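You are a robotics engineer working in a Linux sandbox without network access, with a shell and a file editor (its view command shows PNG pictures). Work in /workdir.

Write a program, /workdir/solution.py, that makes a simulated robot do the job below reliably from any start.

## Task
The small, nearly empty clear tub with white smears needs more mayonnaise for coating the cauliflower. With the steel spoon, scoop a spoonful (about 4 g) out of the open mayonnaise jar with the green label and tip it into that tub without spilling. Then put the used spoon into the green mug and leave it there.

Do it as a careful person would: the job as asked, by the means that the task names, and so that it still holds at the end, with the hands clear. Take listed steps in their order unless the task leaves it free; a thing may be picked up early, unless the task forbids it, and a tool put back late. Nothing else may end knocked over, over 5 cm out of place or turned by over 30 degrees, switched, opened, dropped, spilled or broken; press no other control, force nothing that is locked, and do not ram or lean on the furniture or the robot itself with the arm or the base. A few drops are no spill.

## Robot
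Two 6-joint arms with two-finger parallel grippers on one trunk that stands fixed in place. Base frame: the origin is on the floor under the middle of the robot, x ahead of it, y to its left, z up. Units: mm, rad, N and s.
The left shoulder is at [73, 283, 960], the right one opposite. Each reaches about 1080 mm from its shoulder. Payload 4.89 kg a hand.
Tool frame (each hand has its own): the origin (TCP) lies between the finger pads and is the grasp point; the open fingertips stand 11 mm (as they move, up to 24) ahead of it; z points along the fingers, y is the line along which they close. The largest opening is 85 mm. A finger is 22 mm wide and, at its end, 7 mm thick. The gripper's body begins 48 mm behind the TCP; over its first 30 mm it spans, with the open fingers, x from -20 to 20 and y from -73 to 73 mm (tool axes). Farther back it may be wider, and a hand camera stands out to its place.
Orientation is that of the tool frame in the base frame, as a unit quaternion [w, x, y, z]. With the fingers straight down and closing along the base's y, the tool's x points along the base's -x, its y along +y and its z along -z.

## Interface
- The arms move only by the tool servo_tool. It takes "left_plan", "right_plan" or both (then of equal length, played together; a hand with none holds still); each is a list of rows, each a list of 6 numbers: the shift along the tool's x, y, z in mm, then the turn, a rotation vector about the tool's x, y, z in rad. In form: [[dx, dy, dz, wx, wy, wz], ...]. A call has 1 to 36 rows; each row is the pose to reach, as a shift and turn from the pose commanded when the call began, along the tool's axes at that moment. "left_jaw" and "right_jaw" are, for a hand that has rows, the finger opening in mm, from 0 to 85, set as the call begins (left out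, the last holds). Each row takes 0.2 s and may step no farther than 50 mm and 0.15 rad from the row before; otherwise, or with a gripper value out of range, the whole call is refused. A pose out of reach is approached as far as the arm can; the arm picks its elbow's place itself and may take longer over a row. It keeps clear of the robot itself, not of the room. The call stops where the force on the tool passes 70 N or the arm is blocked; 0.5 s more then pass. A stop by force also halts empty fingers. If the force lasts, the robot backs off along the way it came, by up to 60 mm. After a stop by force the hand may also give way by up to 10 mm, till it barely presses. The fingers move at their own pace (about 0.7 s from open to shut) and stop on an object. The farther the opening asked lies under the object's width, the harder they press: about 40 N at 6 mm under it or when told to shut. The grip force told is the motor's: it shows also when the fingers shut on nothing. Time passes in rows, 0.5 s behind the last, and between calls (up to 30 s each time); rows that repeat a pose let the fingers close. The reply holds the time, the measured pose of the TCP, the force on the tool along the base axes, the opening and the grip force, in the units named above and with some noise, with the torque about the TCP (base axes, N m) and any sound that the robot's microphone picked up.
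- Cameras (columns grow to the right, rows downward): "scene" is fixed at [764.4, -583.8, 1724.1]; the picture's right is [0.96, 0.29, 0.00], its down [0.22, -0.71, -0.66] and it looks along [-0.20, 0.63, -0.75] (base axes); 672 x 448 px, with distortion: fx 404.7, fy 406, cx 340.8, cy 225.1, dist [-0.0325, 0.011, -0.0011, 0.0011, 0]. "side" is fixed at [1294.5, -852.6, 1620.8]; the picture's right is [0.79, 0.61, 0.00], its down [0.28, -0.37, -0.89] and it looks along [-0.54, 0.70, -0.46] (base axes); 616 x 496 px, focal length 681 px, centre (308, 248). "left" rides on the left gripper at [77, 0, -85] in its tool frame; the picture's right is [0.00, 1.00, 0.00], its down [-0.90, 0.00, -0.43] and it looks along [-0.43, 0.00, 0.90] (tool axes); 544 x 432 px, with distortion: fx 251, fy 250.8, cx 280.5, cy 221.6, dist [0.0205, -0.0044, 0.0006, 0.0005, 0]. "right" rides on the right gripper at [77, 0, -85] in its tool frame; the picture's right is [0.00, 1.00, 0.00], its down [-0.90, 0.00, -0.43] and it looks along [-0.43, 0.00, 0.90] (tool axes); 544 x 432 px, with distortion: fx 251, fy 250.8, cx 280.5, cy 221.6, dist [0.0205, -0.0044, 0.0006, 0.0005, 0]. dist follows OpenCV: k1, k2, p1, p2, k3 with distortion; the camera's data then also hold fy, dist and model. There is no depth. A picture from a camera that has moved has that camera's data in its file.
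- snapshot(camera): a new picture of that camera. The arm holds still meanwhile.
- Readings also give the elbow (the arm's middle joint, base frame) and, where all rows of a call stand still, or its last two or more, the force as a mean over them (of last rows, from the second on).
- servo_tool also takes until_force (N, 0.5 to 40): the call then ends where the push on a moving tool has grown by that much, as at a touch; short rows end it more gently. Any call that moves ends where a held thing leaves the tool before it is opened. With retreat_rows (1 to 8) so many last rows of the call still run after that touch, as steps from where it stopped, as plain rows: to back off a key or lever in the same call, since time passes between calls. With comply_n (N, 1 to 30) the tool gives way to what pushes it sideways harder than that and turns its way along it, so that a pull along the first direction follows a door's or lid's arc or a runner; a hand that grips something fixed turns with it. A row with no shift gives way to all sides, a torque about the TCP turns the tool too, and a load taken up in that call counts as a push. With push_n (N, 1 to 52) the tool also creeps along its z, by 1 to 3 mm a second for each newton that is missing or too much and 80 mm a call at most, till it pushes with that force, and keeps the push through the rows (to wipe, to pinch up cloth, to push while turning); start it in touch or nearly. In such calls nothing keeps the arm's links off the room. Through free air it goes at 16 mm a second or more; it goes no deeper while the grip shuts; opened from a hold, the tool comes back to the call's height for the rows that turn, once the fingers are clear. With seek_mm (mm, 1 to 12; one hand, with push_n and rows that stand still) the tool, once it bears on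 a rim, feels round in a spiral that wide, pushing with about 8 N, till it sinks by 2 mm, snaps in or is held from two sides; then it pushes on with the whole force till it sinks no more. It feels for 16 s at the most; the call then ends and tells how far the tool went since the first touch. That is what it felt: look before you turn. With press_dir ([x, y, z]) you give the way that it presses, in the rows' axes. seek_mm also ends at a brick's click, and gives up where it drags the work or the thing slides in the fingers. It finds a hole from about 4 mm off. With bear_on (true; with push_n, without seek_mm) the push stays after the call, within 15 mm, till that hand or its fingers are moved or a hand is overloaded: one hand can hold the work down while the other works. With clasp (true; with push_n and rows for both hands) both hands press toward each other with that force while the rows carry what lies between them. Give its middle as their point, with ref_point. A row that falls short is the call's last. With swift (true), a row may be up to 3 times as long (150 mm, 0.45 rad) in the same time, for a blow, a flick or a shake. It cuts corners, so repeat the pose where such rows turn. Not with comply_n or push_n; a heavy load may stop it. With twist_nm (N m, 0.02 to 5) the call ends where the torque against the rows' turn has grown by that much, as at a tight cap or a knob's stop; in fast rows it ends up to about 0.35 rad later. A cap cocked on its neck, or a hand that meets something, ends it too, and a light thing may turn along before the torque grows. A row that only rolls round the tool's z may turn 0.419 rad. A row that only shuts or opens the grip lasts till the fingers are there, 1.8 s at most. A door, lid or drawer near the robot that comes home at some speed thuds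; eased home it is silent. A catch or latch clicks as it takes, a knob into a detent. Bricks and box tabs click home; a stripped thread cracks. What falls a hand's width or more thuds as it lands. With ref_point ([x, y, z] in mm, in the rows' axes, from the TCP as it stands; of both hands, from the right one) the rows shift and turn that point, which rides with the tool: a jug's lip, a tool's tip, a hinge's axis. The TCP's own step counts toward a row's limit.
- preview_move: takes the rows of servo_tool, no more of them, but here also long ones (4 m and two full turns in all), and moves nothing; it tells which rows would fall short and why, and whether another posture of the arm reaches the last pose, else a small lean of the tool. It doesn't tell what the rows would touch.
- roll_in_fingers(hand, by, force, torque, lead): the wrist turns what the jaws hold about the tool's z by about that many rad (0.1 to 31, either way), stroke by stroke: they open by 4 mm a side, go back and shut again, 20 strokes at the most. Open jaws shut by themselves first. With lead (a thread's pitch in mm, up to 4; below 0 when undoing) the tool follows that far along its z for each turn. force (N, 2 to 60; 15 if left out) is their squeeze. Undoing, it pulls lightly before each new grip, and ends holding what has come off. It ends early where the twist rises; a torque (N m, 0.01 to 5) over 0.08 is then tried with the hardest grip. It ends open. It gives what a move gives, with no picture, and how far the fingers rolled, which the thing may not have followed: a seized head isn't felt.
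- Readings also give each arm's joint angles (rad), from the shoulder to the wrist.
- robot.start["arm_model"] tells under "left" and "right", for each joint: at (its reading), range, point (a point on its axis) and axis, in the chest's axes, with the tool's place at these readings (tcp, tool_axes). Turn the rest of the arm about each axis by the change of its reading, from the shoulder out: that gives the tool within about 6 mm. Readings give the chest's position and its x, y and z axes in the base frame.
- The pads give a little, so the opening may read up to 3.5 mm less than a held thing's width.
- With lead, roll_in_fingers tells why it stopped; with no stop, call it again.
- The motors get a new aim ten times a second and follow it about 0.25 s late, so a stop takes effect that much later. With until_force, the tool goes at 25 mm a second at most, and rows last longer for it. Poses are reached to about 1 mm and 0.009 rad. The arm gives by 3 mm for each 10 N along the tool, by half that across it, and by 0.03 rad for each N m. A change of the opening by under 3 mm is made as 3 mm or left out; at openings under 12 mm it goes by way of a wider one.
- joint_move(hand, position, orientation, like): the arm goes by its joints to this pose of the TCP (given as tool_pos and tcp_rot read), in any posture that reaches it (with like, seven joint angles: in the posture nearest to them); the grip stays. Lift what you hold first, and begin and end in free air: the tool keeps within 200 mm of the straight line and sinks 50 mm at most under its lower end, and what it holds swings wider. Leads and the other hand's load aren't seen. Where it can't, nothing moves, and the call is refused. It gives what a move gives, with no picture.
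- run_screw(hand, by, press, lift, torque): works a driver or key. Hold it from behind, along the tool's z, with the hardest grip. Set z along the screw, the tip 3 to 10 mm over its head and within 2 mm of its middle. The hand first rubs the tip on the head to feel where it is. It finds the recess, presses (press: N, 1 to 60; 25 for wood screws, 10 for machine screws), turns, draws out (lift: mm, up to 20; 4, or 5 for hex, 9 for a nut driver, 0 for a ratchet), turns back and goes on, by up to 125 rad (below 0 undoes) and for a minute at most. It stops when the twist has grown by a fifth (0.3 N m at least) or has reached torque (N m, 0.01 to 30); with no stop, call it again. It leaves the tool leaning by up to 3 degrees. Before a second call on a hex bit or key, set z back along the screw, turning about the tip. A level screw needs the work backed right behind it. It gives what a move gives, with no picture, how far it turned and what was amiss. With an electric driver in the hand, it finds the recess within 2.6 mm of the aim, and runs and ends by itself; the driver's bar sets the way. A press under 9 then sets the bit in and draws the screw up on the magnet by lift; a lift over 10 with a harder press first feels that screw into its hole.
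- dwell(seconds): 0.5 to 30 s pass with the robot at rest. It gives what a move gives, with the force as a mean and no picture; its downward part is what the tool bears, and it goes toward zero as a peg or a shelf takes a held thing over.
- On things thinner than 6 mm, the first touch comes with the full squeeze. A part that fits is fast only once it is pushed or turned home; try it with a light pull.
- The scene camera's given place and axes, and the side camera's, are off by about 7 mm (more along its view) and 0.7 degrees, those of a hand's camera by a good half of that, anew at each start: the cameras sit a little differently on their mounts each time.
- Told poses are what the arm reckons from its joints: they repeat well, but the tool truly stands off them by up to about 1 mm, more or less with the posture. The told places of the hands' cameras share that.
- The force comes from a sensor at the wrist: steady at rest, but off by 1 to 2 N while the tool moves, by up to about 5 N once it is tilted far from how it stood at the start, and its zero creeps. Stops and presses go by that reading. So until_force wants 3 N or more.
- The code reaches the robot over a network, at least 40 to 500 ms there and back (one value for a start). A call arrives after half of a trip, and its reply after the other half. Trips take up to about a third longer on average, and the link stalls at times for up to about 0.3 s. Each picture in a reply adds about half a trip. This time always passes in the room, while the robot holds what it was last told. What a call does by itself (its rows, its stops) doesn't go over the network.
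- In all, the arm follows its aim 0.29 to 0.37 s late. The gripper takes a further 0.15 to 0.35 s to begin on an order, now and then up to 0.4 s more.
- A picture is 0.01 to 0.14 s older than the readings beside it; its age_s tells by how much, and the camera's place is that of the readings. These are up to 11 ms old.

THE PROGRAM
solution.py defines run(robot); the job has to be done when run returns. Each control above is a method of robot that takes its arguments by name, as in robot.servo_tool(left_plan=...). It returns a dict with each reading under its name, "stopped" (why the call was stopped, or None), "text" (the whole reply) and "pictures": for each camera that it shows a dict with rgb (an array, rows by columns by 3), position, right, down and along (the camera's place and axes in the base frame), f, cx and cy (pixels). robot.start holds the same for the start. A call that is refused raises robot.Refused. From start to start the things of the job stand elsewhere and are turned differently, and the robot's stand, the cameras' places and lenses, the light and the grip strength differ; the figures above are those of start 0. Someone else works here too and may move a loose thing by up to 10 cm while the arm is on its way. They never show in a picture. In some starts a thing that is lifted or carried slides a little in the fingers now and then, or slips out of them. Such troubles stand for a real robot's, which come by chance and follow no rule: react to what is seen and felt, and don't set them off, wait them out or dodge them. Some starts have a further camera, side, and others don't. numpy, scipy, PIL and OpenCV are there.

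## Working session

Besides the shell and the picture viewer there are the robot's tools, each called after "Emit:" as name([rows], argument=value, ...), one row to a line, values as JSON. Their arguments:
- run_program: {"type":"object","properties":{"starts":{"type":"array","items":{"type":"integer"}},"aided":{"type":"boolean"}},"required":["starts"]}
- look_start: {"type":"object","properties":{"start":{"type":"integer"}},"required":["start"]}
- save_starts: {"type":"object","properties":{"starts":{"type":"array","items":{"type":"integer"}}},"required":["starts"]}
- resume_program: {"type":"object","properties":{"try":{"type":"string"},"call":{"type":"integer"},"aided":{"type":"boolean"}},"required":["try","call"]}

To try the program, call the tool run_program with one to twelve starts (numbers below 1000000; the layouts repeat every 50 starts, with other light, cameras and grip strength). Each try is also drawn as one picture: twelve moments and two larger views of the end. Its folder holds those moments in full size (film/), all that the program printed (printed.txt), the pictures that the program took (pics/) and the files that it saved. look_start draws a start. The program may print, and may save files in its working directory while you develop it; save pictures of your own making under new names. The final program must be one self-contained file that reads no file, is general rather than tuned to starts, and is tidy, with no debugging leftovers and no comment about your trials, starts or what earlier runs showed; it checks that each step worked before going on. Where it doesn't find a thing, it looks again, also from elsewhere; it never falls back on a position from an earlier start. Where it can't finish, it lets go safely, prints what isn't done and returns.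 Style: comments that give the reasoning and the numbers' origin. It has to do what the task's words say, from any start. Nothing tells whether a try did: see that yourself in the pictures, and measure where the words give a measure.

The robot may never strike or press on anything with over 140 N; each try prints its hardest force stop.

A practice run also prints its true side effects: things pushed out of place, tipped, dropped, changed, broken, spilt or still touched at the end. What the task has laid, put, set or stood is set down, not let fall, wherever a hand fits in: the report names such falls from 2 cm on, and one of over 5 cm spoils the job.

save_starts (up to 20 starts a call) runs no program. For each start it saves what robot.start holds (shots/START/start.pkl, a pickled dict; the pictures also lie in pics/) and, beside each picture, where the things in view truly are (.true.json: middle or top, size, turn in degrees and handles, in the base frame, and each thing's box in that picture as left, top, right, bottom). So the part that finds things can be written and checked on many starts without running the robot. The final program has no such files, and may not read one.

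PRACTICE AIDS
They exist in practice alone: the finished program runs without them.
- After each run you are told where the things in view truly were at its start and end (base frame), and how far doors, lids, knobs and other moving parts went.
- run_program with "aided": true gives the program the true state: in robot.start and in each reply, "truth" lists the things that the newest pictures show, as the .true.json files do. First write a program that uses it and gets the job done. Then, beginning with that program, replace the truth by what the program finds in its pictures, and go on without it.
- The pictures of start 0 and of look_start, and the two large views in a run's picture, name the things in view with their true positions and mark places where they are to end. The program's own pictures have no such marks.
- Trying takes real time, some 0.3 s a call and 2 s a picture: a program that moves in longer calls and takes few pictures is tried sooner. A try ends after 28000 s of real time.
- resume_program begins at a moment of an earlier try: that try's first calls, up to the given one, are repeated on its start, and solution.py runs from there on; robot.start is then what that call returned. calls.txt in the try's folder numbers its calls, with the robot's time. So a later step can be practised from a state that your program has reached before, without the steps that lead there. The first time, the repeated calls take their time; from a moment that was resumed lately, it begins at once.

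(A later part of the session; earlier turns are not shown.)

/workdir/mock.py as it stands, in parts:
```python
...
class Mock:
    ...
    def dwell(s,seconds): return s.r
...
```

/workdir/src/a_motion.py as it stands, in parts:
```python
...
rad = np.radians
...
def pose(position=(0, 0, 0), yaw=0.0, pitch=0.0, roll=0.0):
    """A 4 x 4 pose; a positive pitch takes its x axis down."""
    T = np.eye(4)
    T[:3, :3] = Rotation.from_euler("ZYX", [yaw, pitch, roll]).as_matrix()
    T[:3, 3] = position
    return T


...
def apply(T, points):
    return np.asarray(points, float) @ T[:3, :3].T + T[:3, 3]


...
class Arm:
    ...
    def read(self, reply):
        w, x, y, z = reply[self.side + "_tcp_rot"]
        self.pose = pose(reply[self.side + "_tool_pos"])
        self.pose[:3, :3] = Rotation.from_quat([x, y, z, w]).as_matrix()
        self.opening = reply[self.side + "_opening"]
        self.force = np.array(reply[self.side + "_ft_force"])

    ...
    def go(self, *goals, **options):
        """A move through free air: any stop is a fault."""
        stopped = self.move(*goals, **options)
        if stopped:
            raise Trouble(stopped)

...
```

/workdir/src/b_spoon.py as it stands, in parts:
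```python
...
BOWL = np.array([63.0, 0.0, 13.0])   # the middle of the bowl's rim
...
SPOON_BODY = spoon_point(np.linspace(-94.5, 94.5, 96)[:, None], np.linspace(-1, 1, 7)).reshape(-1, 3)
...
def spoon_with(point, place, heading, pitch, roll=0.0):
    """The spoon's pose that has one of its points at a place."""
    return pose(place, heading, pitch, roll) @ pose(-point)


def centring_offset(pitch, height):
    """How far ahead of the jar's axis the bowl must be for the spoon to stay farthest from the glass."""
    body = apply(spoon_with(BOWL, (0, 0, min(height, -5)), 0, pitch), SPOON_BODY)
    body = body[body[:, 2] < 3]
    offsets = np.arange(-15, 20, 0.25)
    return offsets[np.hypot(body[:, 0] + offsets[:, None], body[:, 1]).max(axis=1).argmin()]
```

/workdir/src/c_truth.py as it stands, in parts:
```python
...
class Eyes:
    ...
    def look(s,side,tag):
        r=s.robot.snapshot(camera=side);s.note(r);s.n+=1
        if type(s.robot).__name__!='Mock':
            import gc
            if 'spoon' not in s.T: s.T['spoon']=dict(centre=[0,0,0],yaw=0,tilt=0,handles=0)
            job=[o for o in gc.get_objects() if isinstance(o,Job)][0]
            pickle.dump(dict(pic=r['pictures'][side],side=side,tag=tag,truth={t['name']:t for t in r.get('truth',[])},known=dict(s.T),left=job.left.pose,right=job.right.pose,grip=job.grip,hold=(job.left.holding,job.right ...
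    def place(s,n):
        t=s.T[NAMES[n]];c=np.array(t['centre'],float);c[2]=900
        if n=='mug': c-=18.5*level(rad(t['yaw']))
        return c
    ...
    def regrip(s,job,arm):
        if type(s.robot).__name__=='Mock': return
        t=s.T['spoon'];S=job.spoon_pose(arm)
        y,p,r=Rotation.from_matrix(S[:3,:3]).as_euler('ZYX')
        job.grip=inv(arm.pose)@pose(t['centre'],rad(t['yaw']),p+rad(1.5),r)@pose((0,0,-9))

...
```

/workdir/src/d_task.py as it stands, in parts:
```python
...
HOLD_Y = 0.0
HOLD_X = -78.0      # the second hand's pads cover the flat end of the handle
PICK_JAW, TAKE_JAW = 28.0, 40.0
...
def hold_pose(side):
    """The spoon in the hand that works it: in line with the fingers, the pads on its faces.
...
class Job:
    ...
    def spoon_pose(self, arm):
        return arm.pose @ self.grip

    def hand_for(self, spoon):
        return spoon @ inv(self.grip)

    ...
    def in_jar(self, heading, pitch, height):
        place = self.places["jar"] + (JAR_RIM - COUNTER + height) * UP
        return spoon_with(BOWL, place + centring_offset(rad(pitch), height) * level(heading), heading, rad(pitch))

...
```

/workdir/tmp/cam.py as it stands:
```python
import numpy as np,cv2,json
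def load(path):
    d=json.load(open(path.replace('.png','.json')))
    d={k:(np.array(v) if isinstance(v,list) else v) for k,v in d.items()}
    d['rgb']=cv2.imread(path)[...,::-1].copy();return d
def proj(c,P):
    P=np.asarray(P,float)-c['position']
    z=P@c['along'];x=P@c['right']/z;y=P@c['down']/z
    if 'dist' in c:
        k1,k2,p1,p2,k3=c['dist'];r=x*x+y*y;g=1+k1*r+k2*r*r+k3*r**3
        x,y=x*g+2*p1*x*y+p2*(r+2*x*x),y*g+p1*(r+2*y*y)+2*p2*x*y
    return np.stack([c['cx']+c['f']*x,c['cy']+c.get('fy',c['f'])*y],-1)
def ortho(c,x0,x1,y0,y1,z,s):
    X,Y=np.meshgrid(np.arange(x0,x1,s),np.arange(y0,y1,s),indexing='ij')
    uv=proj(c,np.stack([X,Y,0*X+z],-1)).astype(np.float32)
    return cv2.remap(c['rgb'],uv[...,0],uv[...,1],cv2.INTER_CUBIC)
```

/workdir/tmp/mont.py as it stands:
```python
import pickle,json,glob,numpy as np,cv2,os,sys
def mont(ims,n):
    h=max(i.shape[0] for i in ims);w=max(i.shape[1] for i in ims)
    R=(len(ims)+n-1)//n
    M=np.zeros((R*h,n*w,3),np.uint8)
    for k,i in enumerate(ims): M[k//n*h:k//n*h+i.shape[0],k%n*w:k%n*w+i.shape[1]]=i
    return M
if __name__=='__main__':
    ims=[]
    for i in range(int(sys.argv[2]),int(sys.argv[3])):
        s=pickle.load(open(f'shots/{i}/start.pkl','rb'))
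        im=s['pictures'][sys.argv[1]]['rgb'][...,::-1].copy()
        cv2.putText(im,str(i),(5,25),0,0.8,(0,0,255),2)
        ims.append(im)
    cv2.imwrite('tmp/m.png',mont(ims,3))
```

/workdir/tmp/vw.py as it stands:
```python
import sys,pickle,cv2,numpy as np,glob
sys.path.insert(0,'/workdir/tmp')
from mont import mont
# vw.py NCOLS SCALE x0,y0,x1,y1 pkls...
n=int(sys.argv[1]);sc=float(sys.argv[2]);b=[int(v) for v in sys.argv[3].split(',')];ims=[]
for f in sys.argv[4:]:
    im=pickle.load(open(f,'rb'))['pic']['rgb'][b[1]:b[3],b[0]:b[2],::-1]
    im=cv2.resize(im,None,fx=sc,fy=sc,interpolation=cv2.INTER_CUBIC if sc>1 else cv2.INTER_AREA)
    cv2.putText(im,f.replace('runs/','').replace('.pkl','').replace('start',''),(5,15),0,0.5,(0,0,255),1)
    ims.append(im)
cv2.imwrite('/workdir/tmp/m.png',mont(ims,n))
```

Emit:
run_program(starts=[1,8,9,10,2,3,11], aided=true)

```text
start 1: the program crashed; ended at 51 s after 36 calls; force stops 0; side effects: none; picture: runs/018_start1/film.png
truly, at the start (base frame, mm): spoon middle [750.0, 533.0, 909.0], turned 27.0 degrees; vegan mayonnaise jar middle [679.0, 182.0, 963.0], turned -55.0 degrees; mayonnaise tub middle [716.0, -35.0, 920.0], turned 88.0 degrees; mug middle [660.0, -267.0, 947.0], turned 150.0 degrees
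truly, at the end (base frame, mm): spoon middle [744.0, 515.0, 909.0], turned 32.0 degrees; vegan mayonnaise jar middle [679.0, 182.0, 963.0], turned -55.0 degrees; mayonnaise tub middle [716.0, -35.0, 920.0], turned 88.0 degrees; mug middle [660.0, -267.0, 947.0], turned 150.0 degrees; kitchen scale tare button middle [884.0, 555.0, 919.0], slid to -0.0 (shut 0.0, open 2.0); big cauliflower slice middle [897.0, 359.0, 915.0], turned 82.0 degrees; top left drawer unit drawer middle [808.0, 550.0, 780.0], slid to 0.0 (shut 0.0, open 475.0); kitchen scale middle [970.0, 610.0, 909.0], turned -90.0 degrees; broad cauliflower slice middle [995.0, 362.0, 915.0], turned 96.0 degrees; chopping board middle [947.0, 288.0, 903.0], turned -90.0 degrees; narrow cauliflower slice middle [900.0, 218.0, 915.0], turned -82.0 degrees; second left drawer unit drawer middle [808.0, 550.0, 636.0], slid to 0.0 (shut 0.0, open 475.0); small cauliflower slice middle [997.0, 225.0, 915.0], turned -100.0 degrees; cooker oven dial middle [881.0, 890.0, 857.0], turned to 0.0 degrees (shut 0.0, open 260.0)
truly, parts that move: kitchen scale tare button slides from 0 (shut) to 2 (open) mm: -0 at the start, -0 to -0 on the way, -0 at the end; top left drawer unit drawer slides from 0 (shut) to 475 (open) mm: 0 at the start, 0 to 0 on the way, 0 at the end; second left drawer unit drawer slides from 0 (shut) to 475 (open) mm: 0 at the start, 0 to 0 on the way, 0 at the end; cooker oven dial turns from 0 (shut) to 260 (open) degrees: 0 at the start, 0 to 0 on the way, 0 at the end; third left drawer unit drawer slides from 0 (shut) to 475 (open) mm: 0 at the start, 0 to 0 on the way, 0 at the end
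-86 0
pick opening 6.4 2.7000000000000455
  left 49s [-0.1  0.2  0.2  0. ] pitch 0 tilt 1 6.4 pick_up
meeting [ 700.34048999  400.         1030.        ] [62.02134426 30.          0.        ]
Traceback (most recent call last):
  File "solution.py", line 670, in run
    job.hand_over()
    ~~~~~~~~~~~~~^^
  File "solution.py", line 546, in hand_over
    self.travel(left, self.hand_for(spoon), step=25)
    ~~~~~~~~~~~^^^^^^^^^^^^^^^^^^^^^^^^^^^^^^^^^^^^^
  File "solution.py", line 431, in travel
    arm.go(*best, step=step, **options)
    ~~~~~~^^^^^^^^^^^^^^^^^^^^^^^^^^^^^
  File "solution.py", line 212, in go
    stopped = self.move(*goals, **options)
  File "solution.py", line 193, in move
    stopped = self.play([row_to(self.pose, T).tolist() for T in poses[k:k + 36]], **options)
  File "solution.py", line 316, in spy
    try: return play(arm,rows,**k)
                ~~~~^^^^^^^^^^^^^^
  File "solution.py", line 207, in play
    raise SpoonLost("the spoon slipped out of the %s hand" % self.side)
<run_path>.SpoonLost: the spoon slipped out of the left hand

start 8: the program ran to its end; ended at 176 s after 87 calls; force stops 0; side effects: none; picture: runs/018_start8/film.png
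truly, at the start (base frame, mm): spoon middle [655.0, 346.0, 909.0], turned 138.0 degrees; vegan mayonnaise jar middle [704.0, 59.0, 963.0], turned 159.0 degrees; mayonnaise tub middle [689.0, -163.0, 920.0], turned 167.0 degrees; mug middle [656.0, -364.0, 947.0], turned -177.0 degrees
truly, at the end (base frame, mm): spoon middle [647.0, -366.0, 982.0], turned 5.0 degrees; vegan mayonnaise jar middle [704.0, 59.0, 963.0], turned 159.0 degrees; mayonnaise tub middle [689.0, -163.0, 920.0], turned 167.0 degrees; mug middle [656.0, -364.0, 947.0], turned -177.0 degrees
truly, parts that move: kitchen scale tare button slides from 0 (shut) to 2 (open) mm: -0 at the start, -0 to -0 on the way, -0 at the end; top left drawer unit drawer slides from 0 (shut) to 475 (open) mm: 0 at the start, 0 to 0 on the way, 0 at the end; second left drawer unit drawer slides from 0 (shut) to 475 (open) mm: 0 at the start, 0 to 0 on the way, 0 at the end
-70 0
pick opening 6.4 2.7000000000000455
  left 60s [-0.1 -0.2 -0.5  0. ] pitch -0 tilt 1 6.4 pick_up
meeting [ 699.15821546  350.         1030.        ] [ 6.03091679e+01  3.00000000e+01 -6.36110936e-15]
take opening 3.6 [-3.2  7.   0.3] [ 0.3  0.1 -0.7]
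  right 94s [-0.3 -0.5 -1.3  0.5] pitch 6 tilt 6 3.6 scoop
HOVER
stopped in row 7 (right hand): the force on the tool changed by as much as was asked; the commanded pose now lies on the row's line, as far along as the tool got
tip [18.33934787  1.1070695   7.08753739]

start 9: the program ran to its end; ended at 153 s after 87 calls; force stops 0; side effects: none; picture: runs/018_start9/film.png
truly, at the start (base frame, mm): spoon middle [709.0, 207.0, 909.0], turned 92.0 degrees; vegan mayonnaise jar middle [821.0, 168.0, 963.0], turned 175.0 degrees; mayonnaise tub middle [731.0, -11.0, 920.0], turned -149.0 degrees; mug middle [695.0, -326.0, 947.0], turned -159.0 degrees
truly, at the end (base frame, mm): spoon middle [687.0, -330.0, 983.0], turned 15.0 degrees; vegan mayonnaise jar middle [821.0, 168.0, 963.0], turned 175.0 degrees; mayonnaise tub middle [731.0, -11.0, 920.0], turned -149.0 degrees; mug middle [695.0, -326.0, 947.0], turned -159.0 degrees
truly, parts that move: kitchen scale tare button slides from 0 (shut) to 2 (open) mm: -0 at the start, -0 to -0 on the way, -0 at the end; top left drawer unit drawer slides from 0 (shut) to 475 (open) mm: 0 at the start, 0 to 0 on the way, 0 at the end; second left drawer unit drawer slides from 0 (shut) to 475 (open) mm: 0 at the start, 0 to 0 on the way, 0 at the end
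-78 -5
pick opening 6.5 2.8999999999999773
  left 53s [-0.   0.2 -0.5  0. ] pitch 0 tilt 1 6.5 pick_up
meeting [ 724.7570793  350.        1030.       ] [59.19159023 30.          0.        ]
take opening 3.4 [1.6 0.4 1.8] [ 0.8 -0.9 -1. ]
  right 81s [-0.9 -5.5 -0.8 -0.3] pitch 5 tilt 6 3.4 scoop
  right 89s [-1.  -7.8 -0.7  0.9] pitch 56 tilt 57 3.4 scoop
HOVER
  right 108s [-1.6 -9.5 -1.1  2.2] pitch 11 tilt 11 3.4 tip_out
  right 140s [ -1.1 -14.   -0.2   3.2] pitch 69 tilt 69 3.4 put_in_mug
stopped in row 8 (right hand): the force on the tool changed by as much as was asked; the commanded pose now lies on the row's line, as far along as the tool got
tip [18.97775786  2.66869625  6.24147465]

start 10: the program crashed; ended at 53 s after 36 calls; force stops 0; side effects: none; picture: runs/018_start10/film.png
truly, at the start (base frame, mm): spoon middle [638.0, 428.0, 909.0], turned -83.0 degrees; vegan mayonnaise jar middle [665.0, 159.0, 963.0], turned 26.0 degrees; mayonnaise tub middle [670.0, -18.0, 920.0], turned 17.0 degrees; mug middle [628.0, -212.0, 947.0], turned 122.0 degrees
truly, at the end (base frame, mm): spoon middle [689.0, 390.0, 909.0], turned 89.0 degrees; vegan mayonnaise jar middle [665.0, 159.0, 963.0], turned 26.0 degrees; mayonnaise tub middle [670.0, -18.0, 920.0], turned 17.0 degrees; mug middle [628.0, -212.0, 947.0], turned 122.0 degrees; kitchen scale tare button middle [884.0, 455.0, 919.0], slid to -0.0 (shut 0.0, open 2.0); top left drawer unit drawer middle [807.0, 450.0, 780.0], slid to 0.0 (shut 0.0, open 475.0); big cauliflower slice middle [897.0, 260.0, 915.0], turned 82.0 degrees; kitchen scale middle [970.0, 510.0, 909.0], turned -90.0 degrees; broad cauliflower slice middle [995.0, 262.0, 915.0], turned 96.0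 degrees; chopping board middle [947.0, 188.0, 903.0], turned -90.0 degrees; narrow cauliflower slice middle [900.0, 118.0, 915.0], turned -82.0 degrees; second left drawer unit drawer middle [807.0, 450.0, 636.0], slid to 0.0 (shut 0.0, open 475.0)
truly, parts that move: kitchen scale tare button slides from 0 (shut) to 2 (open) mm: -0 at the start, -0 to -0 on the way, -0 at the end; top left drawer unit drawer slides from 0 (shut) to 475 (open) mm: 0 at the start, 0 to 0 on the way, 0 at the end; second left drawer unit drawer slides from 0 (shut) to 475 (open) mm: 0 at the start, 0 to 0 on the way, 0 at the end
-86 -5
pick opening 6.5 3.6000000000000227
  left 45s [0.1 0.1 0.1 0. ] pitch -0 tilt 0 6.5 pick_up
meeting [ 667.6011688  400.        1030.       ] [ 6.34690872e+01  3.00000000e+01 -6.36110936e-15]
Traceback (most recent call last):
  File "solution.py", line 670, in run
    job.hand_over()
    ~~~~~~~~~~~~~^^
  File "solution.py", line 546, in hand_over
    self.travel(left, self.hand_for(spoon), step=25)
    ~~~~~~~~~~~^^^^^^^^^^^^^^^^^^^^^^^^^^^^^^^^^^^^^
  File "solution.py", line 431, in travel
    arm.go(*best, step=step, **options)
    ~~~~~~^^^^^^^^^^^^^^^^^^^^^^^^^^^^^
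  File "solution.py", line 212, in go
    stopped = self.move(*goals, **options)
  File "solution.py", line 193, in move
    stopped = self.play([row_to(self.pose, T).tolist() for T in poses[k:k + 36]], **options)
  File "solution.py", line 316, in spy
    try: return play(arm,rows,**k)
                ~~~~^^^^^^^^^^^^^^
  File "solution.py", line 207, in play
    raise SpoonLost("the spoon slipped out of the %s hand" % self.side)
<run_path>.SpoonLost: the spoon slipped out of the left hand

start 2: the program crashed; ended at 62 s after 36 calls; force stops 0; side effects: none; picture: runs/018_start2/film.png
truly, at the start (base frame, mm): spoon middle [692.0, 263.0, 909.0], turned -110.0 degrees; vegan mayonnaise jar middle [817.0, 130.0, 963.0], turned 169.0 degrees; mayonnaise tub middle [749.0, -145.0, 920.0], turned 144.0 degrees; mug middle [778.0, -346.0, 947.0], turned 152.0 degrees
truly, at the end (base frame, mm): spoon middle [714.0, 215.0, 909.0], turned 98.0 degrees; vegan mayonnaise jar middle [817.0, 130.0, 963.0], turned 169.0 degrees; mayonnaise tub middle [749.0, -145.0, 920.0], turned 144.0 degrees; mug middle [778.0, -346.0, 947.0], turned 152.0 degrees; big cauliflower slice middle [947.0, 260.0, 915.0], turned 82.0 degrees; kitchen scale tare button middle [934.0, 455.0, 919.0], slid to -0.0 (shut 0.0, open 2.0); narrow cauliflower slice middle [950.0, 118.0, 915.0], turned -82.0 degrees; chopping board middle [997.0, 188.0, 903.0], turned -90.0 degrees; broad cauliflower slice middle [1045.0, 262.0, 915.0], turned 96.0 degrees; kitchen scale middle [1020.0, 510.0, 909.0], turned -90.0 degrees; small cauliflower slice middle [1047.0, 125.0, 915.0], turned -100.0 degrees; second left drawer unit drawer middle [857.0, 450.0, 636.0],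 slid to 0.0 (shut 0.0, open 475.0)
truly, parts that move: kitchen scale tare button slides from 0 (shut) to 2 (open) mm: -0 at the start, -0 to -0 on the way, -0 at the end; top left drawer unit drawer slides from 0 (shut) to 475 (open) mm: 0 at the start, 0 to 0 on the way, 0 at the end; second left drawer unit drawer slides from 0 (shut) to 475 (open) mm: 0 at the start, 0 to 0 on the way, 0 at the end
-70 -5
pick opening 6.5 3.0
  left 54s [-0.1 -0.3  0.2  0. ] pitch 0 tilt 2 6.5 pick_up
meeting [ 716.77817682  300.         1030.        ] [57.63352609 30.          0.        ]
Traceback (most recent call last):
  File "solution.py", line 670, in run
    job.hand_over()
    ~~~~~~~~~~~~~^^
  File "solution.py", line 546, in hand_over
    self.travel(left, self.hand_for(spoon), step=25)
    ~~~~~~~~~~~^^^^^^^^^^^^^^^^^^^^^^^^^^^^^^^^^^^^^
  File "solution.py", line 431, in travel
    arm.go(*best, step=step, **options)
    ~~~~~~^^^^^^^^^^^^^^^^^^^^^^^^^^^^^
  File "solution.py", line 212, in go
    stopped = self.move(*goals, **options)
  File "solution.py", line 193, in move
    stopped = self.play([row_to(self.pose, T).tolist() for T in poses[k:k + 36]], **options)
  File "solution.py", line 316, in spy
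    try: return play(arm,rows,**k)
                ~~~~^^^^^^^^^^^^^^
  File "solution.py", line 207, in play
    raise SpoonLost("the spoon slipped out of the %s hand" % self.side)
<run_path>.SpoonLost: the spoon slipped out of the left hand

start 3: the program ran to its end; ended at 153 s after 87 calls; force stops 0; side effects: none; picture: runs/018_start3/film.png
truly, at the start (base frame, mm): spoon middle [722.0, 441.0, 909.0], turned 177.0 degrees; vegan mayonnaise jar middle [636.0, 184.0, 963.0], turned -31.0 degrees; mayonnaise tub middle [692.0, -92.0, 920.0], turned 111.0 degrees; mug middle [741.0, -334.0, 947.0], turned -145.0 degrees
truly, at the end (base frame, mm): spoon middle [729.0, -327.0, 982.0], turned 8.0 degrees; vegan mayonnaise jar middle [636.0, 184.0, 963.0], turned -31.0 degrees; mayonnaise tub middle [692.0, -92.0, 920.0], turned 111.0 degrees; mug middle [741.0, -334.0, 947.0], turned -145.0 degrees
truly, parts that move: kitchen scale tare button slides from 0 (shut) to 2 (open) mm: -0 at the start, -0 to -0 on the way, -0 at the end; top left drawer unit drawer slides from 0 (shut) to 475 (open) mm: 0 at the start, 0 to 0 on the way, 0 at the end; second left drawer unit drawer slides from 0 (shut) to 475 (open) mm: 0 at the start, 0 to 0 on the way, 0 at the end; cooker oven dial turns from 0 (shut) to 260 (open) degrees: 0 at the start, 0 to 0 on the way, 0 at the end; third left drawer unit drawer slides from 0 (shut) to 475 (open) mm: 0 at the start, 0 to 0 on the way, 0 at the end
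-70 -5
pick opening 6.4 2.7000000000000455
  left 51s [-0.5  0.3 -0.5  0. ] pitch 0 tilt 3 6.4 pick_up
meeting [ 704.71810427  400.         1030.        ] [61.83088698 30.          0.        ]
take opening 3.2 [ 2.1 -0.3 -1.9] [ 0.1 -0.5 -1.5]
  right 82s [-4.7  0.1 -2.8  0.7] pitch 5 tilt 6 3.2 scoop
HOVER
stopped in row 7 (right hand): the force on the tool changed by as much as was asked; the commanded pose now lies on the row's line, as far along as the tool got
tip [17.97135529  3.24469239  7.65978773]

start 11: the program ran to its end; ended at 141 s after 92 calls; force stops 0; side effects: none; picture: runs/018_start11/film.png
truly, at the start (base frame, mm): spoon middle [752.0, 489.0, 909.0], turned 113.0 degrees; vegan mayonnaise jar middle [722.0, 227.0, 963.0], turned 77.0 degrees; mayonnaise tub middle [651.0, 48.0, 920.0], turned 1.0 degrees; mug middle [746.0, -295.0, 947.0], turned -94.0 degrees
truly, at the end (base frame, mm): spoon middle [721.0, -283.0, 982.0], turned 10.0 degrees; vegan mayonnaise jar middle [722.0, 227.0, 963.0], turned 77.0 degrees; mayonnaise tub middle [651.0, 48.0, 920.0], turned 1.0 degrees; mug middle [746.0, -295.0, 947.0], turned -94.0 degrees
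truly, parts that move: kitchen scale tare button slides from 0 (shut) to 2 (open) mm: -0 at the start, -0 to -0 on the way, -0 at the end; top left drawer unit drawer slides from 0 (shut) to 475 (open) mm: 0 at the start, 0 to 0 on the way, 0 at the end; second left drawer unit drawer slides from 0 (shut) to 475 (open) mm: 0 at the start, 0 to 0 on the way, 0 at the end; third left drawer unit drawer slides from 0 (shut) to 475 (open) mm: 0 at the start, 0 to 0 on the way, 0 at the end
-70 -5
pick opening 6.5 3.3999999999999773
  left 50s [ 0.4  0.6  0.3 -0. ] pitch 0 tilt 2 6.5 pick_up
meeting [ 676.76349825  450.         1030.        ] [4.46618911e+01 3.00000000e+01 6.36110936e-15]
take opening 3.6 [-1.7  0.1  5.4] [-0.8 -0.6 -0.4]
  right 79s [ 0.1 -0.4 -0.1 -0.1] pitch 5 tilt 5 3.6 scoop
HOVER
stopped in row 7 (right hand): the force on the tool changed by as much as was asked; the commanded pose now lies on the row's line, as far along as the tool got
tip [18.06409273  4.25442296  6.35019065]
```

```bash
cd /workdir && python3 tmp/vw.py 5 2.0 190,130,370,280 runs/01[368]*/v*_loaded_left.pkl; python3 - <<'E'
import pickle,glob,numpy as np
for f in sorted(glob.glob('runs/01[368]*/v*_deep_right.pkl')):
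    d=pickle.load(open(f,'rb'));t=d['known']['spoon'];j=d['known']['vegan mayonnaise jar']
    print(f[5:16],t['centre'],t['tilt'],t['foot_top_z'],j['centre'])
E
```

```text
013_start1/ [656.0, 155.0, 1043.0] 57 [958.0, 1128.0] [679.0, 182.0, 963.0]
013_start2/ [790.0, 108.0, 1043.0] 57 [958.0, 1128.0] [817.0, 130.0, 963.0]
013_start4/ [595.0, 162.0, 1043.0] 57 [958.0, 1127.0] [618.0, 187.0, 963.0]
013_start5/ [687.0, 29.0, 1042.0] 58 [957.0, 1128.0] [716.0, 49.0, 963.0]
013_start6/ [642.0, 91.0, 1043.0] 57 [958.0, 1127.0] [669.0, 114.0, 963.0]
013_start7/ [637.0, 212.0, 1042.0] 57 [957.0, 1127.0] [661.0, 238.0, 963.0]
013_start8/ [676.0, 39.0, 1042.0] 57 [958.0, 1127.0] [704.0, 59.0, 963.0]
016_start1/ [656.0, 156.0, 1043.0] 59 [956.0, 1130.0] [679.0, 182.0, 963.0]
016_start10 [641.0, 134.0, 1043.0] 59 [955.0, 1130.0] [665.0, 159.0, 963.0]
016_start8/ [678.0, 37.0, 1042.0] 59 [954.0, 1130.0] [704.0, 59.0, 963.0]
016_start9/ [794.0, 146.0, 1044.0] 59 [956.0, 1131.0] [821.0, 168.0, 963.0]
018_start11 [692.0, 209.0, 1042.0] 56 [959.0, 1126.0] [722.0, 227.0, 963.0]
018_start3/ [613.0, 159.0, 1043.0] 58 [958.0, 1127.0] [636.0, 184.0, 963.0]
018_start8/ [677.0, 38.0, 1042.0] 56 [959.0, 1126.0] [704.0, 59.0, 963.0]
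018_start9/ [794.0, 145.0, 1043.0] 57 [959.0, 1128.0] [821.0, 168.0, 963.0]
```

View /workdir/tmp/m.png

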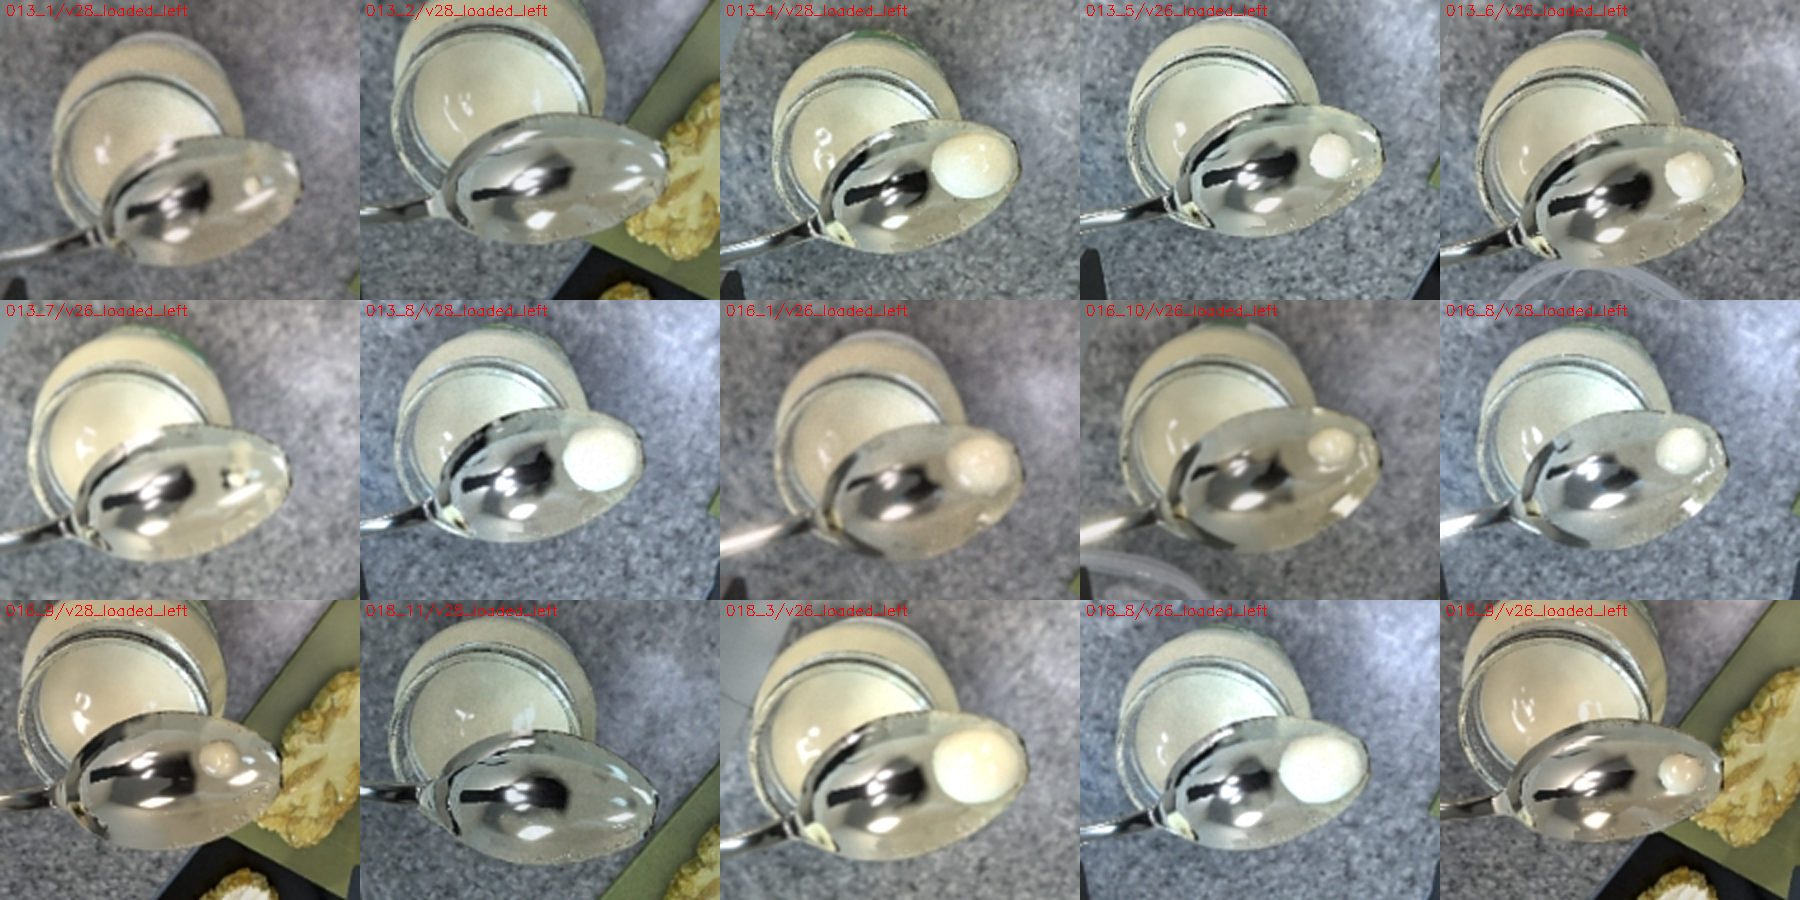

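```bash
cd /workdir && cat > tmp/clear.py <<'E'
exec(''.join(open('src/'+f).read() for f in ['a_motion.py','b_spoon.py']))
hs=[-8,-14,-20,-24,-28,-32,-36,-40,-46,-52]
print('   ',*['%5d'%h for h in hs])
for p in (24,28,32,36,40,44,48,52,58,64,70):
    row=[]
    for h in hs:
        b=apply(spoon_with(BOWL,(centring_offset(rad(p),h),0,h),0,rad(p)),SPOON_BODY);b=b[b[:,2]<3]
        row.append(31-np.hypot(b[:,0],b[:,1]).max())
    print(p,' ',*['%5.1f'%r for r in row])
E
python3 tmp/clear.py; awk '{printf "%s %s %s; ",$1,$2,$4}' runs/018_start11/calls.txt | cut -c900-1700; ls runs/018_start11
```

```text
       -8   -14   -20   -24   -28   -32   -36   -40   -46   -52
24     3.2   1.5  -5.8 -12.6 -25.4 -45.4 -61.0 -74.4 -87.2 -97.6
28     3.9   3.7  -0.8  -5.4 -11.1 -19.2 -32.9 -46.6 -63.7 -76.5
32     5.3   4.8   3.0  -0.2  -4.7  -9.5 -15.2 -26.2 -41.5 -56.4
36     6.8   6.0   5.1   3.0  -0.5  -4.0  -8.5 -12.2 -23.0 -37.9
40     8.1   7.3   7.1   6.1   3.9   0.6  -2.9  -6.4 -11.7 -21.3
44     9.1   8.7   8.6   8.2   6.3   4.1   1.7  -1.7  -5.8 -10.9
48    10.5  10.0  10.0  10.0   8.9   7.5   5.4   2.3  -0.8  -4.8
52    11.3  11.3  11.3  11.3  11.3  10.1   8.3   6.1   3.2  -0.6
58    11.5  11.5  11.5  11.5  11.5  11.5  11.5  11.1   8.6   5.8
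64    11.5  11.5  11.5  11.5  11.5  11.5  11.5  11.5  11.5  10.9
70    11.5  11.5  11.5  11.5  11.5  11.5  11.5  11.5  11.5  11.5
_tool; 49 71.0 servo_tool; 50 71.1 snapshot; 51 71.2 snapshot; 52 76.0 servo_tool; 53 79.2 servo_tool; 54 82.0 servo_tool; 55 82.0 snapshot; 56 83.6 servo_tool; 57 83.7 snapshot; 58 83.9 snapshot; 59 86.5 servo_tool; 60 86.5 snapshot; 61 86.7 snapshot; 62 89.3 servo_tool; 63 89.4 snapshot; 64 95.4 servo_tool; 65 96.9 servo_tool; 66 97.0 snapshot; 67 97.1 snapshot; 68 99.7 servo_tool; 69 103.9 servo_tool; 70 104.0 snapshot; 71 105.9 servo_tool; 72 106.0 snapshot; 73 109.6 servo_tool; 74 112.2 dwell; 75 112.2 snapshot; 76 115.4 servo_tool; 77 118.4 servo_tool; 78 118.5 snapshot; 79 118.6 snapshot; 80 121.6 servo_tool; 81 124.7 servo_tool; 82 124.8 snapshot; 83 126.6 servo_tool; 84 126.7 snapshot; 85 129.2 servo_tool; 86 131.3 servo_tool; 87 132.8 servo_tool; 88 132.9 snapshot; 89 135.3 servo_
calls.txt
film
film.png
pics
printed.txt
solution.py
v01_survey_right.pkl
v02_survey_right.pkl
v03_survey_right.pkl
v04_survey_right.pkl
v05_survey_right.pkl
v06_survey_left.pkl
v07_survey_left.pkl
v08_survey_left.pkl
v09_survey_left.pkl
v10_survey_left.pkl
v11_close_left.pkl
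v12_close_left.pkl
v13_pick130_left.pkl
v14_pick24_left.pkl
v15_pick130_left.pkl
v16_pick24_left.pkl
v17_lifted_left.pkl
v18_shown_left.pkl
v19_shown_right.pkl
v20_given_left.pkl
v21_given_right.pkl
v22_bare_left.pkl
v23_jar_left.pkl
v24_jar_right.pkl
v25_jar_left.pkl
v26_jar_right.pkl
v27_deep_right.pkl
v28_loaded_left.pkl
v29_loaded_right.pkl
v30_tub_right.pkl
v31_tub_right.pkl
v32_tipped_right.pkl
v33_emptied_left.pkl
v34_emptied_right.pkl
v35_mug_right.pkl
v36_mug_right.pkl
v37_mugheld_right.pkl
v38_mugdone_right.pkl
```

```bash
cd /workdir && sed -i 's/^HOLD_X = -78.0 /HOLD_X = -70.0 /' src/d_task.py && cat > x4.py <<'E'

def run(robot):
    job=Job(robot);L,R=job.left,job.right
    job.eyes.look('left','a')
    job.places['jar']=job.eyes.place('jar');job.edge=job.places['jar'][0]-120
    job.grip=hold_pose(-1);R.holding=True
    job.eyes.regrip(job,R)
    S=job.spoon_pose(R);h=np.arctan2(S[1,0],S[0,0]);pivot=apply(job.grip,BOWL)
    H=lambda p,z: job.hand_for(job.in_jar(h,p,z))
    show=H(5,35);near=L.pose;away=near@pose((0,0,-70))
    for k,(st,wait,back) in enumerate(VARS):
        L.go(away)
        R.go(H(st[0][0],20),step=20,pivot=pivot)
        R.go(H(*st[0]),step=10)
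        r=robot.dwell(seconds=wait)
        print(k,st,[t['foot_top_z'][0] for t in r['truth'] if t['name']=='spoon'],r['right_ft_force'])
        R.go(*[H(*s) for s in st[1:]],step=6,pivot=pivot)
        R.go(show,step=12,pivot=pivot)
        L.go(near)
        job.eyes.look('left','load%02d'%k)
        if back and k<len(VARS)-1:
            L.go(away)
            R.go(H(30,30),H(58,20),H(80,5),step=15,pivot=pivot)
            robot.dwell(seconds=1.5)
tail=[(33,-18),(28,-8),(24,2),(15,14)]
VARS=[([(58,-46),(58,10)],.5,1),
([(50,-40),(50,-10),(40,5)],.5,1),
([(44,-33),(44,-10),(35,5)],.5,1),
([(58,-35),(48,-30),(40,-26)]+tail,.5,1),
([(58,-40),(48,-33),(40,-26)]+tail,.5,0),
([(58,-40),(48,-33),(40,-26)]+tail,.5,1),
([(58,-40),(48,-33),(40,-26)]+tail,4,1),
([(58,-46),(48,-36),(40,-27)]+tail,.5,1),
([(64,-52),(64,10)],.5,1),
([(58,-52),(58,-30),(45,-10),(35,5)],.5,1),
]
E
cat src/a_motion.py src/b_spoon.py src/c_truth.py src/d_task.py x4.py > solution.py
```

```text
(no output)
```

Emit:
resume_program(try="runs/018_start11", call=55, aided=true)

```text
start 11: the program ran to its end; ended at 280 s after 105 calls; force stops 0; side effects: spoon is still touched; something was spilt; picture: runs/019_start11/film.png
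truly, at the start (base frame, mm): spoon middle [752.0, 489.0, 909.0], turned 113.0 degrees; vegan mayonnaise jar middle [722.0, 227.0, 963.0], turned 77.0 degrees; mayonnaise tub middle [651.0, 48.0, 920.0], turned 1.0 degrees; mug middle [746.0, -295.0, 947.0], turned -94.0 degrees
truly, at the end (base frame, mm): spoon middle [687.0, 206.0, 1063.0], turned 28.0 degrees; vegan mayonnaise jar middle [721.0, 227.0, 963.0], turned 76.0 degrees; mayonnaise tub middle [651.0, 48.0, 920.0], turned 1.0 degrees; mug middle [746.0, -295.0, 947.0], turned -94.0 degrees; narrow cauliflower slice middle [900.0, 218.0, 915.0], turned -82.0 degrees; big cauliflower slice middle [897.0, 359.0, 915.0], turned 82.0 degrees; chopping board middle [947.0, 288.0, 903.0], turned -90.0 degrees; small cauliflower slice middle [997.0, 225.0, 915.0], turned -100.0 degrees; mayonnaise-coated cauliflower slice middle [935.0, 61.0, 908.0], turned -84.0 degrees; broad cauliflower slice middle [995.0, 362.0, 915.0], turned 96.0 degrees; kitchen scale tare button middle [884.0, 555.0, 919.0], slid to -0.0 (shut 0.0, open 2.0); lid middle [1140.0, 240.0, 908.0], turned -90.0 degrees; crumb tub middle [972.0, -125.0, 926.0], turned -73.0 degrees
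truly, parts that move: kitchen scale tare button slides from 0 (shut) to 2 (open) mm: -0 at the start, -0 to -0 on the way, -0 at the end; top left drawer unit drawer slides from 0 (shut) to 475 (open) mm: 0 at the start, 0 to 0 on the way, 0 at the end; second left drawer unit drawer slides from 0 (shut) to 475 (open) mm: 0 at the start, 0 to 0 on the way, 0 at the end; cooker oven dial turns from 0 (shut) to 260 (open) degrees: 0 at the start, 0 to 0 on the way, 0 at the end; third left drawer unit drawer slides from 0 (shut) to 475 (open) mm: 0 at the start, 0 to 0 on the way, 0 at the end
  right 86s [ 1.3  4.8 -0.2 -0.3] pitch 56 tilt 55 3.6 go
0 [(58, -46), (58, 10)] [947.0] [-0.6, -0.7, 3.0]
1 [(50, -40), (50, -10), (40, 5)] [955.0] [-0.8, -0.9, 3.5]
2 [(44, -33), (44, -10), (35, 5)] [963.0] [-0.7, -0.7, 4.1]
3 [(58, -35), (48, -30), (40, -26), (33, -18), (28, -8), (24, 2), (15, 14)] [958.0] [-0.1, -0.2, 3.2]
4 [(58, -40), (48, -33), (40, -26), (33, -18), (28, -8), (24, 2), (15, 14)] [954.0] [-0.5, -0.9, 3.0]
5 [(58, -40), (48, -33), (40, -26), (33, -18), (28, -8), (24, 2), (15, 14)] [954.0] [-0.6, -0.9, 2.9]
6 [(58, -40), (48, -33), (40, -26), (33, -18), (28, -8), (24, 2), (15, 14)] [954.0] [-0.4, -1.6, 3.3]
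7 [(58, -46), (48, -36), (40, -27), (33, -18), (28, -8), (24, 2), (15, 14)] [948.0] [-0.4, -0.9, 3.1]
8 [(64, -52), (64, 10)] [941.0] [-0.5, -0.7, 2.4]
9 [(58, -52), (58, -30), (45, -10), (35, 5)] [941.0] [-0.3, -1.1, 3.0]
```

```bash
cd /workdir && python3 tmp/vw.py 5 2.0 190,130,370,280 runs/019*/v*_load*_left.pkl
```

```text
(no output)
```

View /workdir/tmp/m.png

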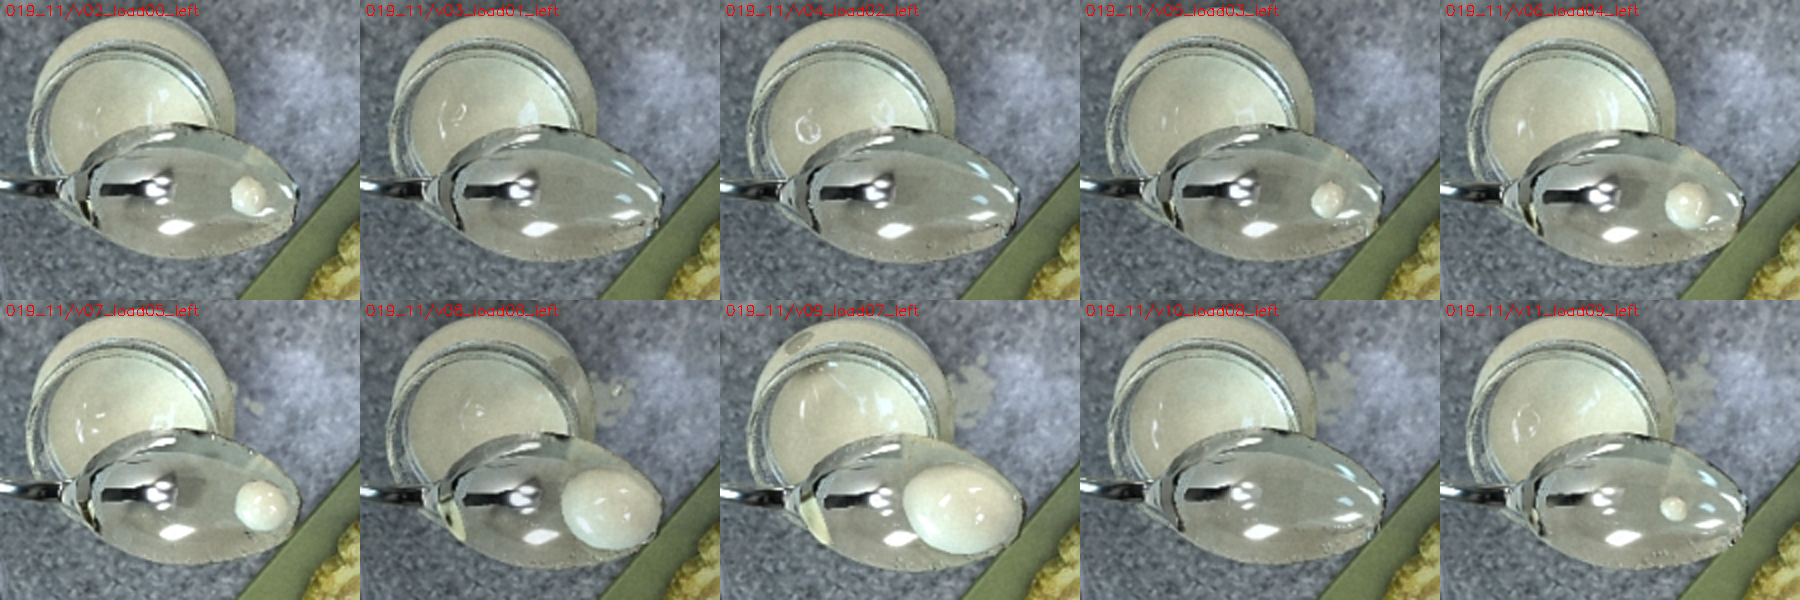

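```bash
cd /workdir && cat > tmp/lev.py <<'E'
import sys,pickle,cv2,numpy as np,glob
sys.path.insert(0,'tmp')
from cam import proj
from mont import mont
ims=[]
for f in sys.argv[1:]:
    d=pickle.load(open(f,'rb'));c={k:(np.array(v) if isinstance(v,(list,tuple)) else v) for k,v in d['pic'].items()}
    j=np.array(d['known']['vegan mayonnaise jar']['centre'])
    u=proj(c,np.r_[j[:2],995]).astype(int);h=55;s=5
    im=cv2.copyMakeBorder(c['rgb'][...,::-1].copy(),h,h,h,h,0)[u[1]:u[1]+2*h,u[0]:u[0]+2*h]
    im=cv2.resize(im,None,fx=s,fy=s,interpolation=cv2.INTER_CUBIC)
    a=np.linspace(0,2*np.pi,40)
    for r,z,col in ((33,1026,(0,0,255)),(39,998,(255,0,0)),(39,982,(0,160,0))):
        for p in proj(c,np.c_[j[0]+r*np.cos(a),j[1]+r*np.sin(a),0*a+z]):
            cv2.circle(im,tuple(((p-u+h+.5)*s).astype(int)),1,col,-1)
    ims.append(im)
cv2.imwrite('tmp/m.png',mont(ims,3))
E
python3 tmp/lev.py runs/018_start11/v24* runs/018_start3/v22_jar_right* runs/013_start7/v22_jar_right* runs/018_start11/v27* runs/018_start3/v25_deep* runs/013_start7/v25_deep*
```

```text
(no output)
```

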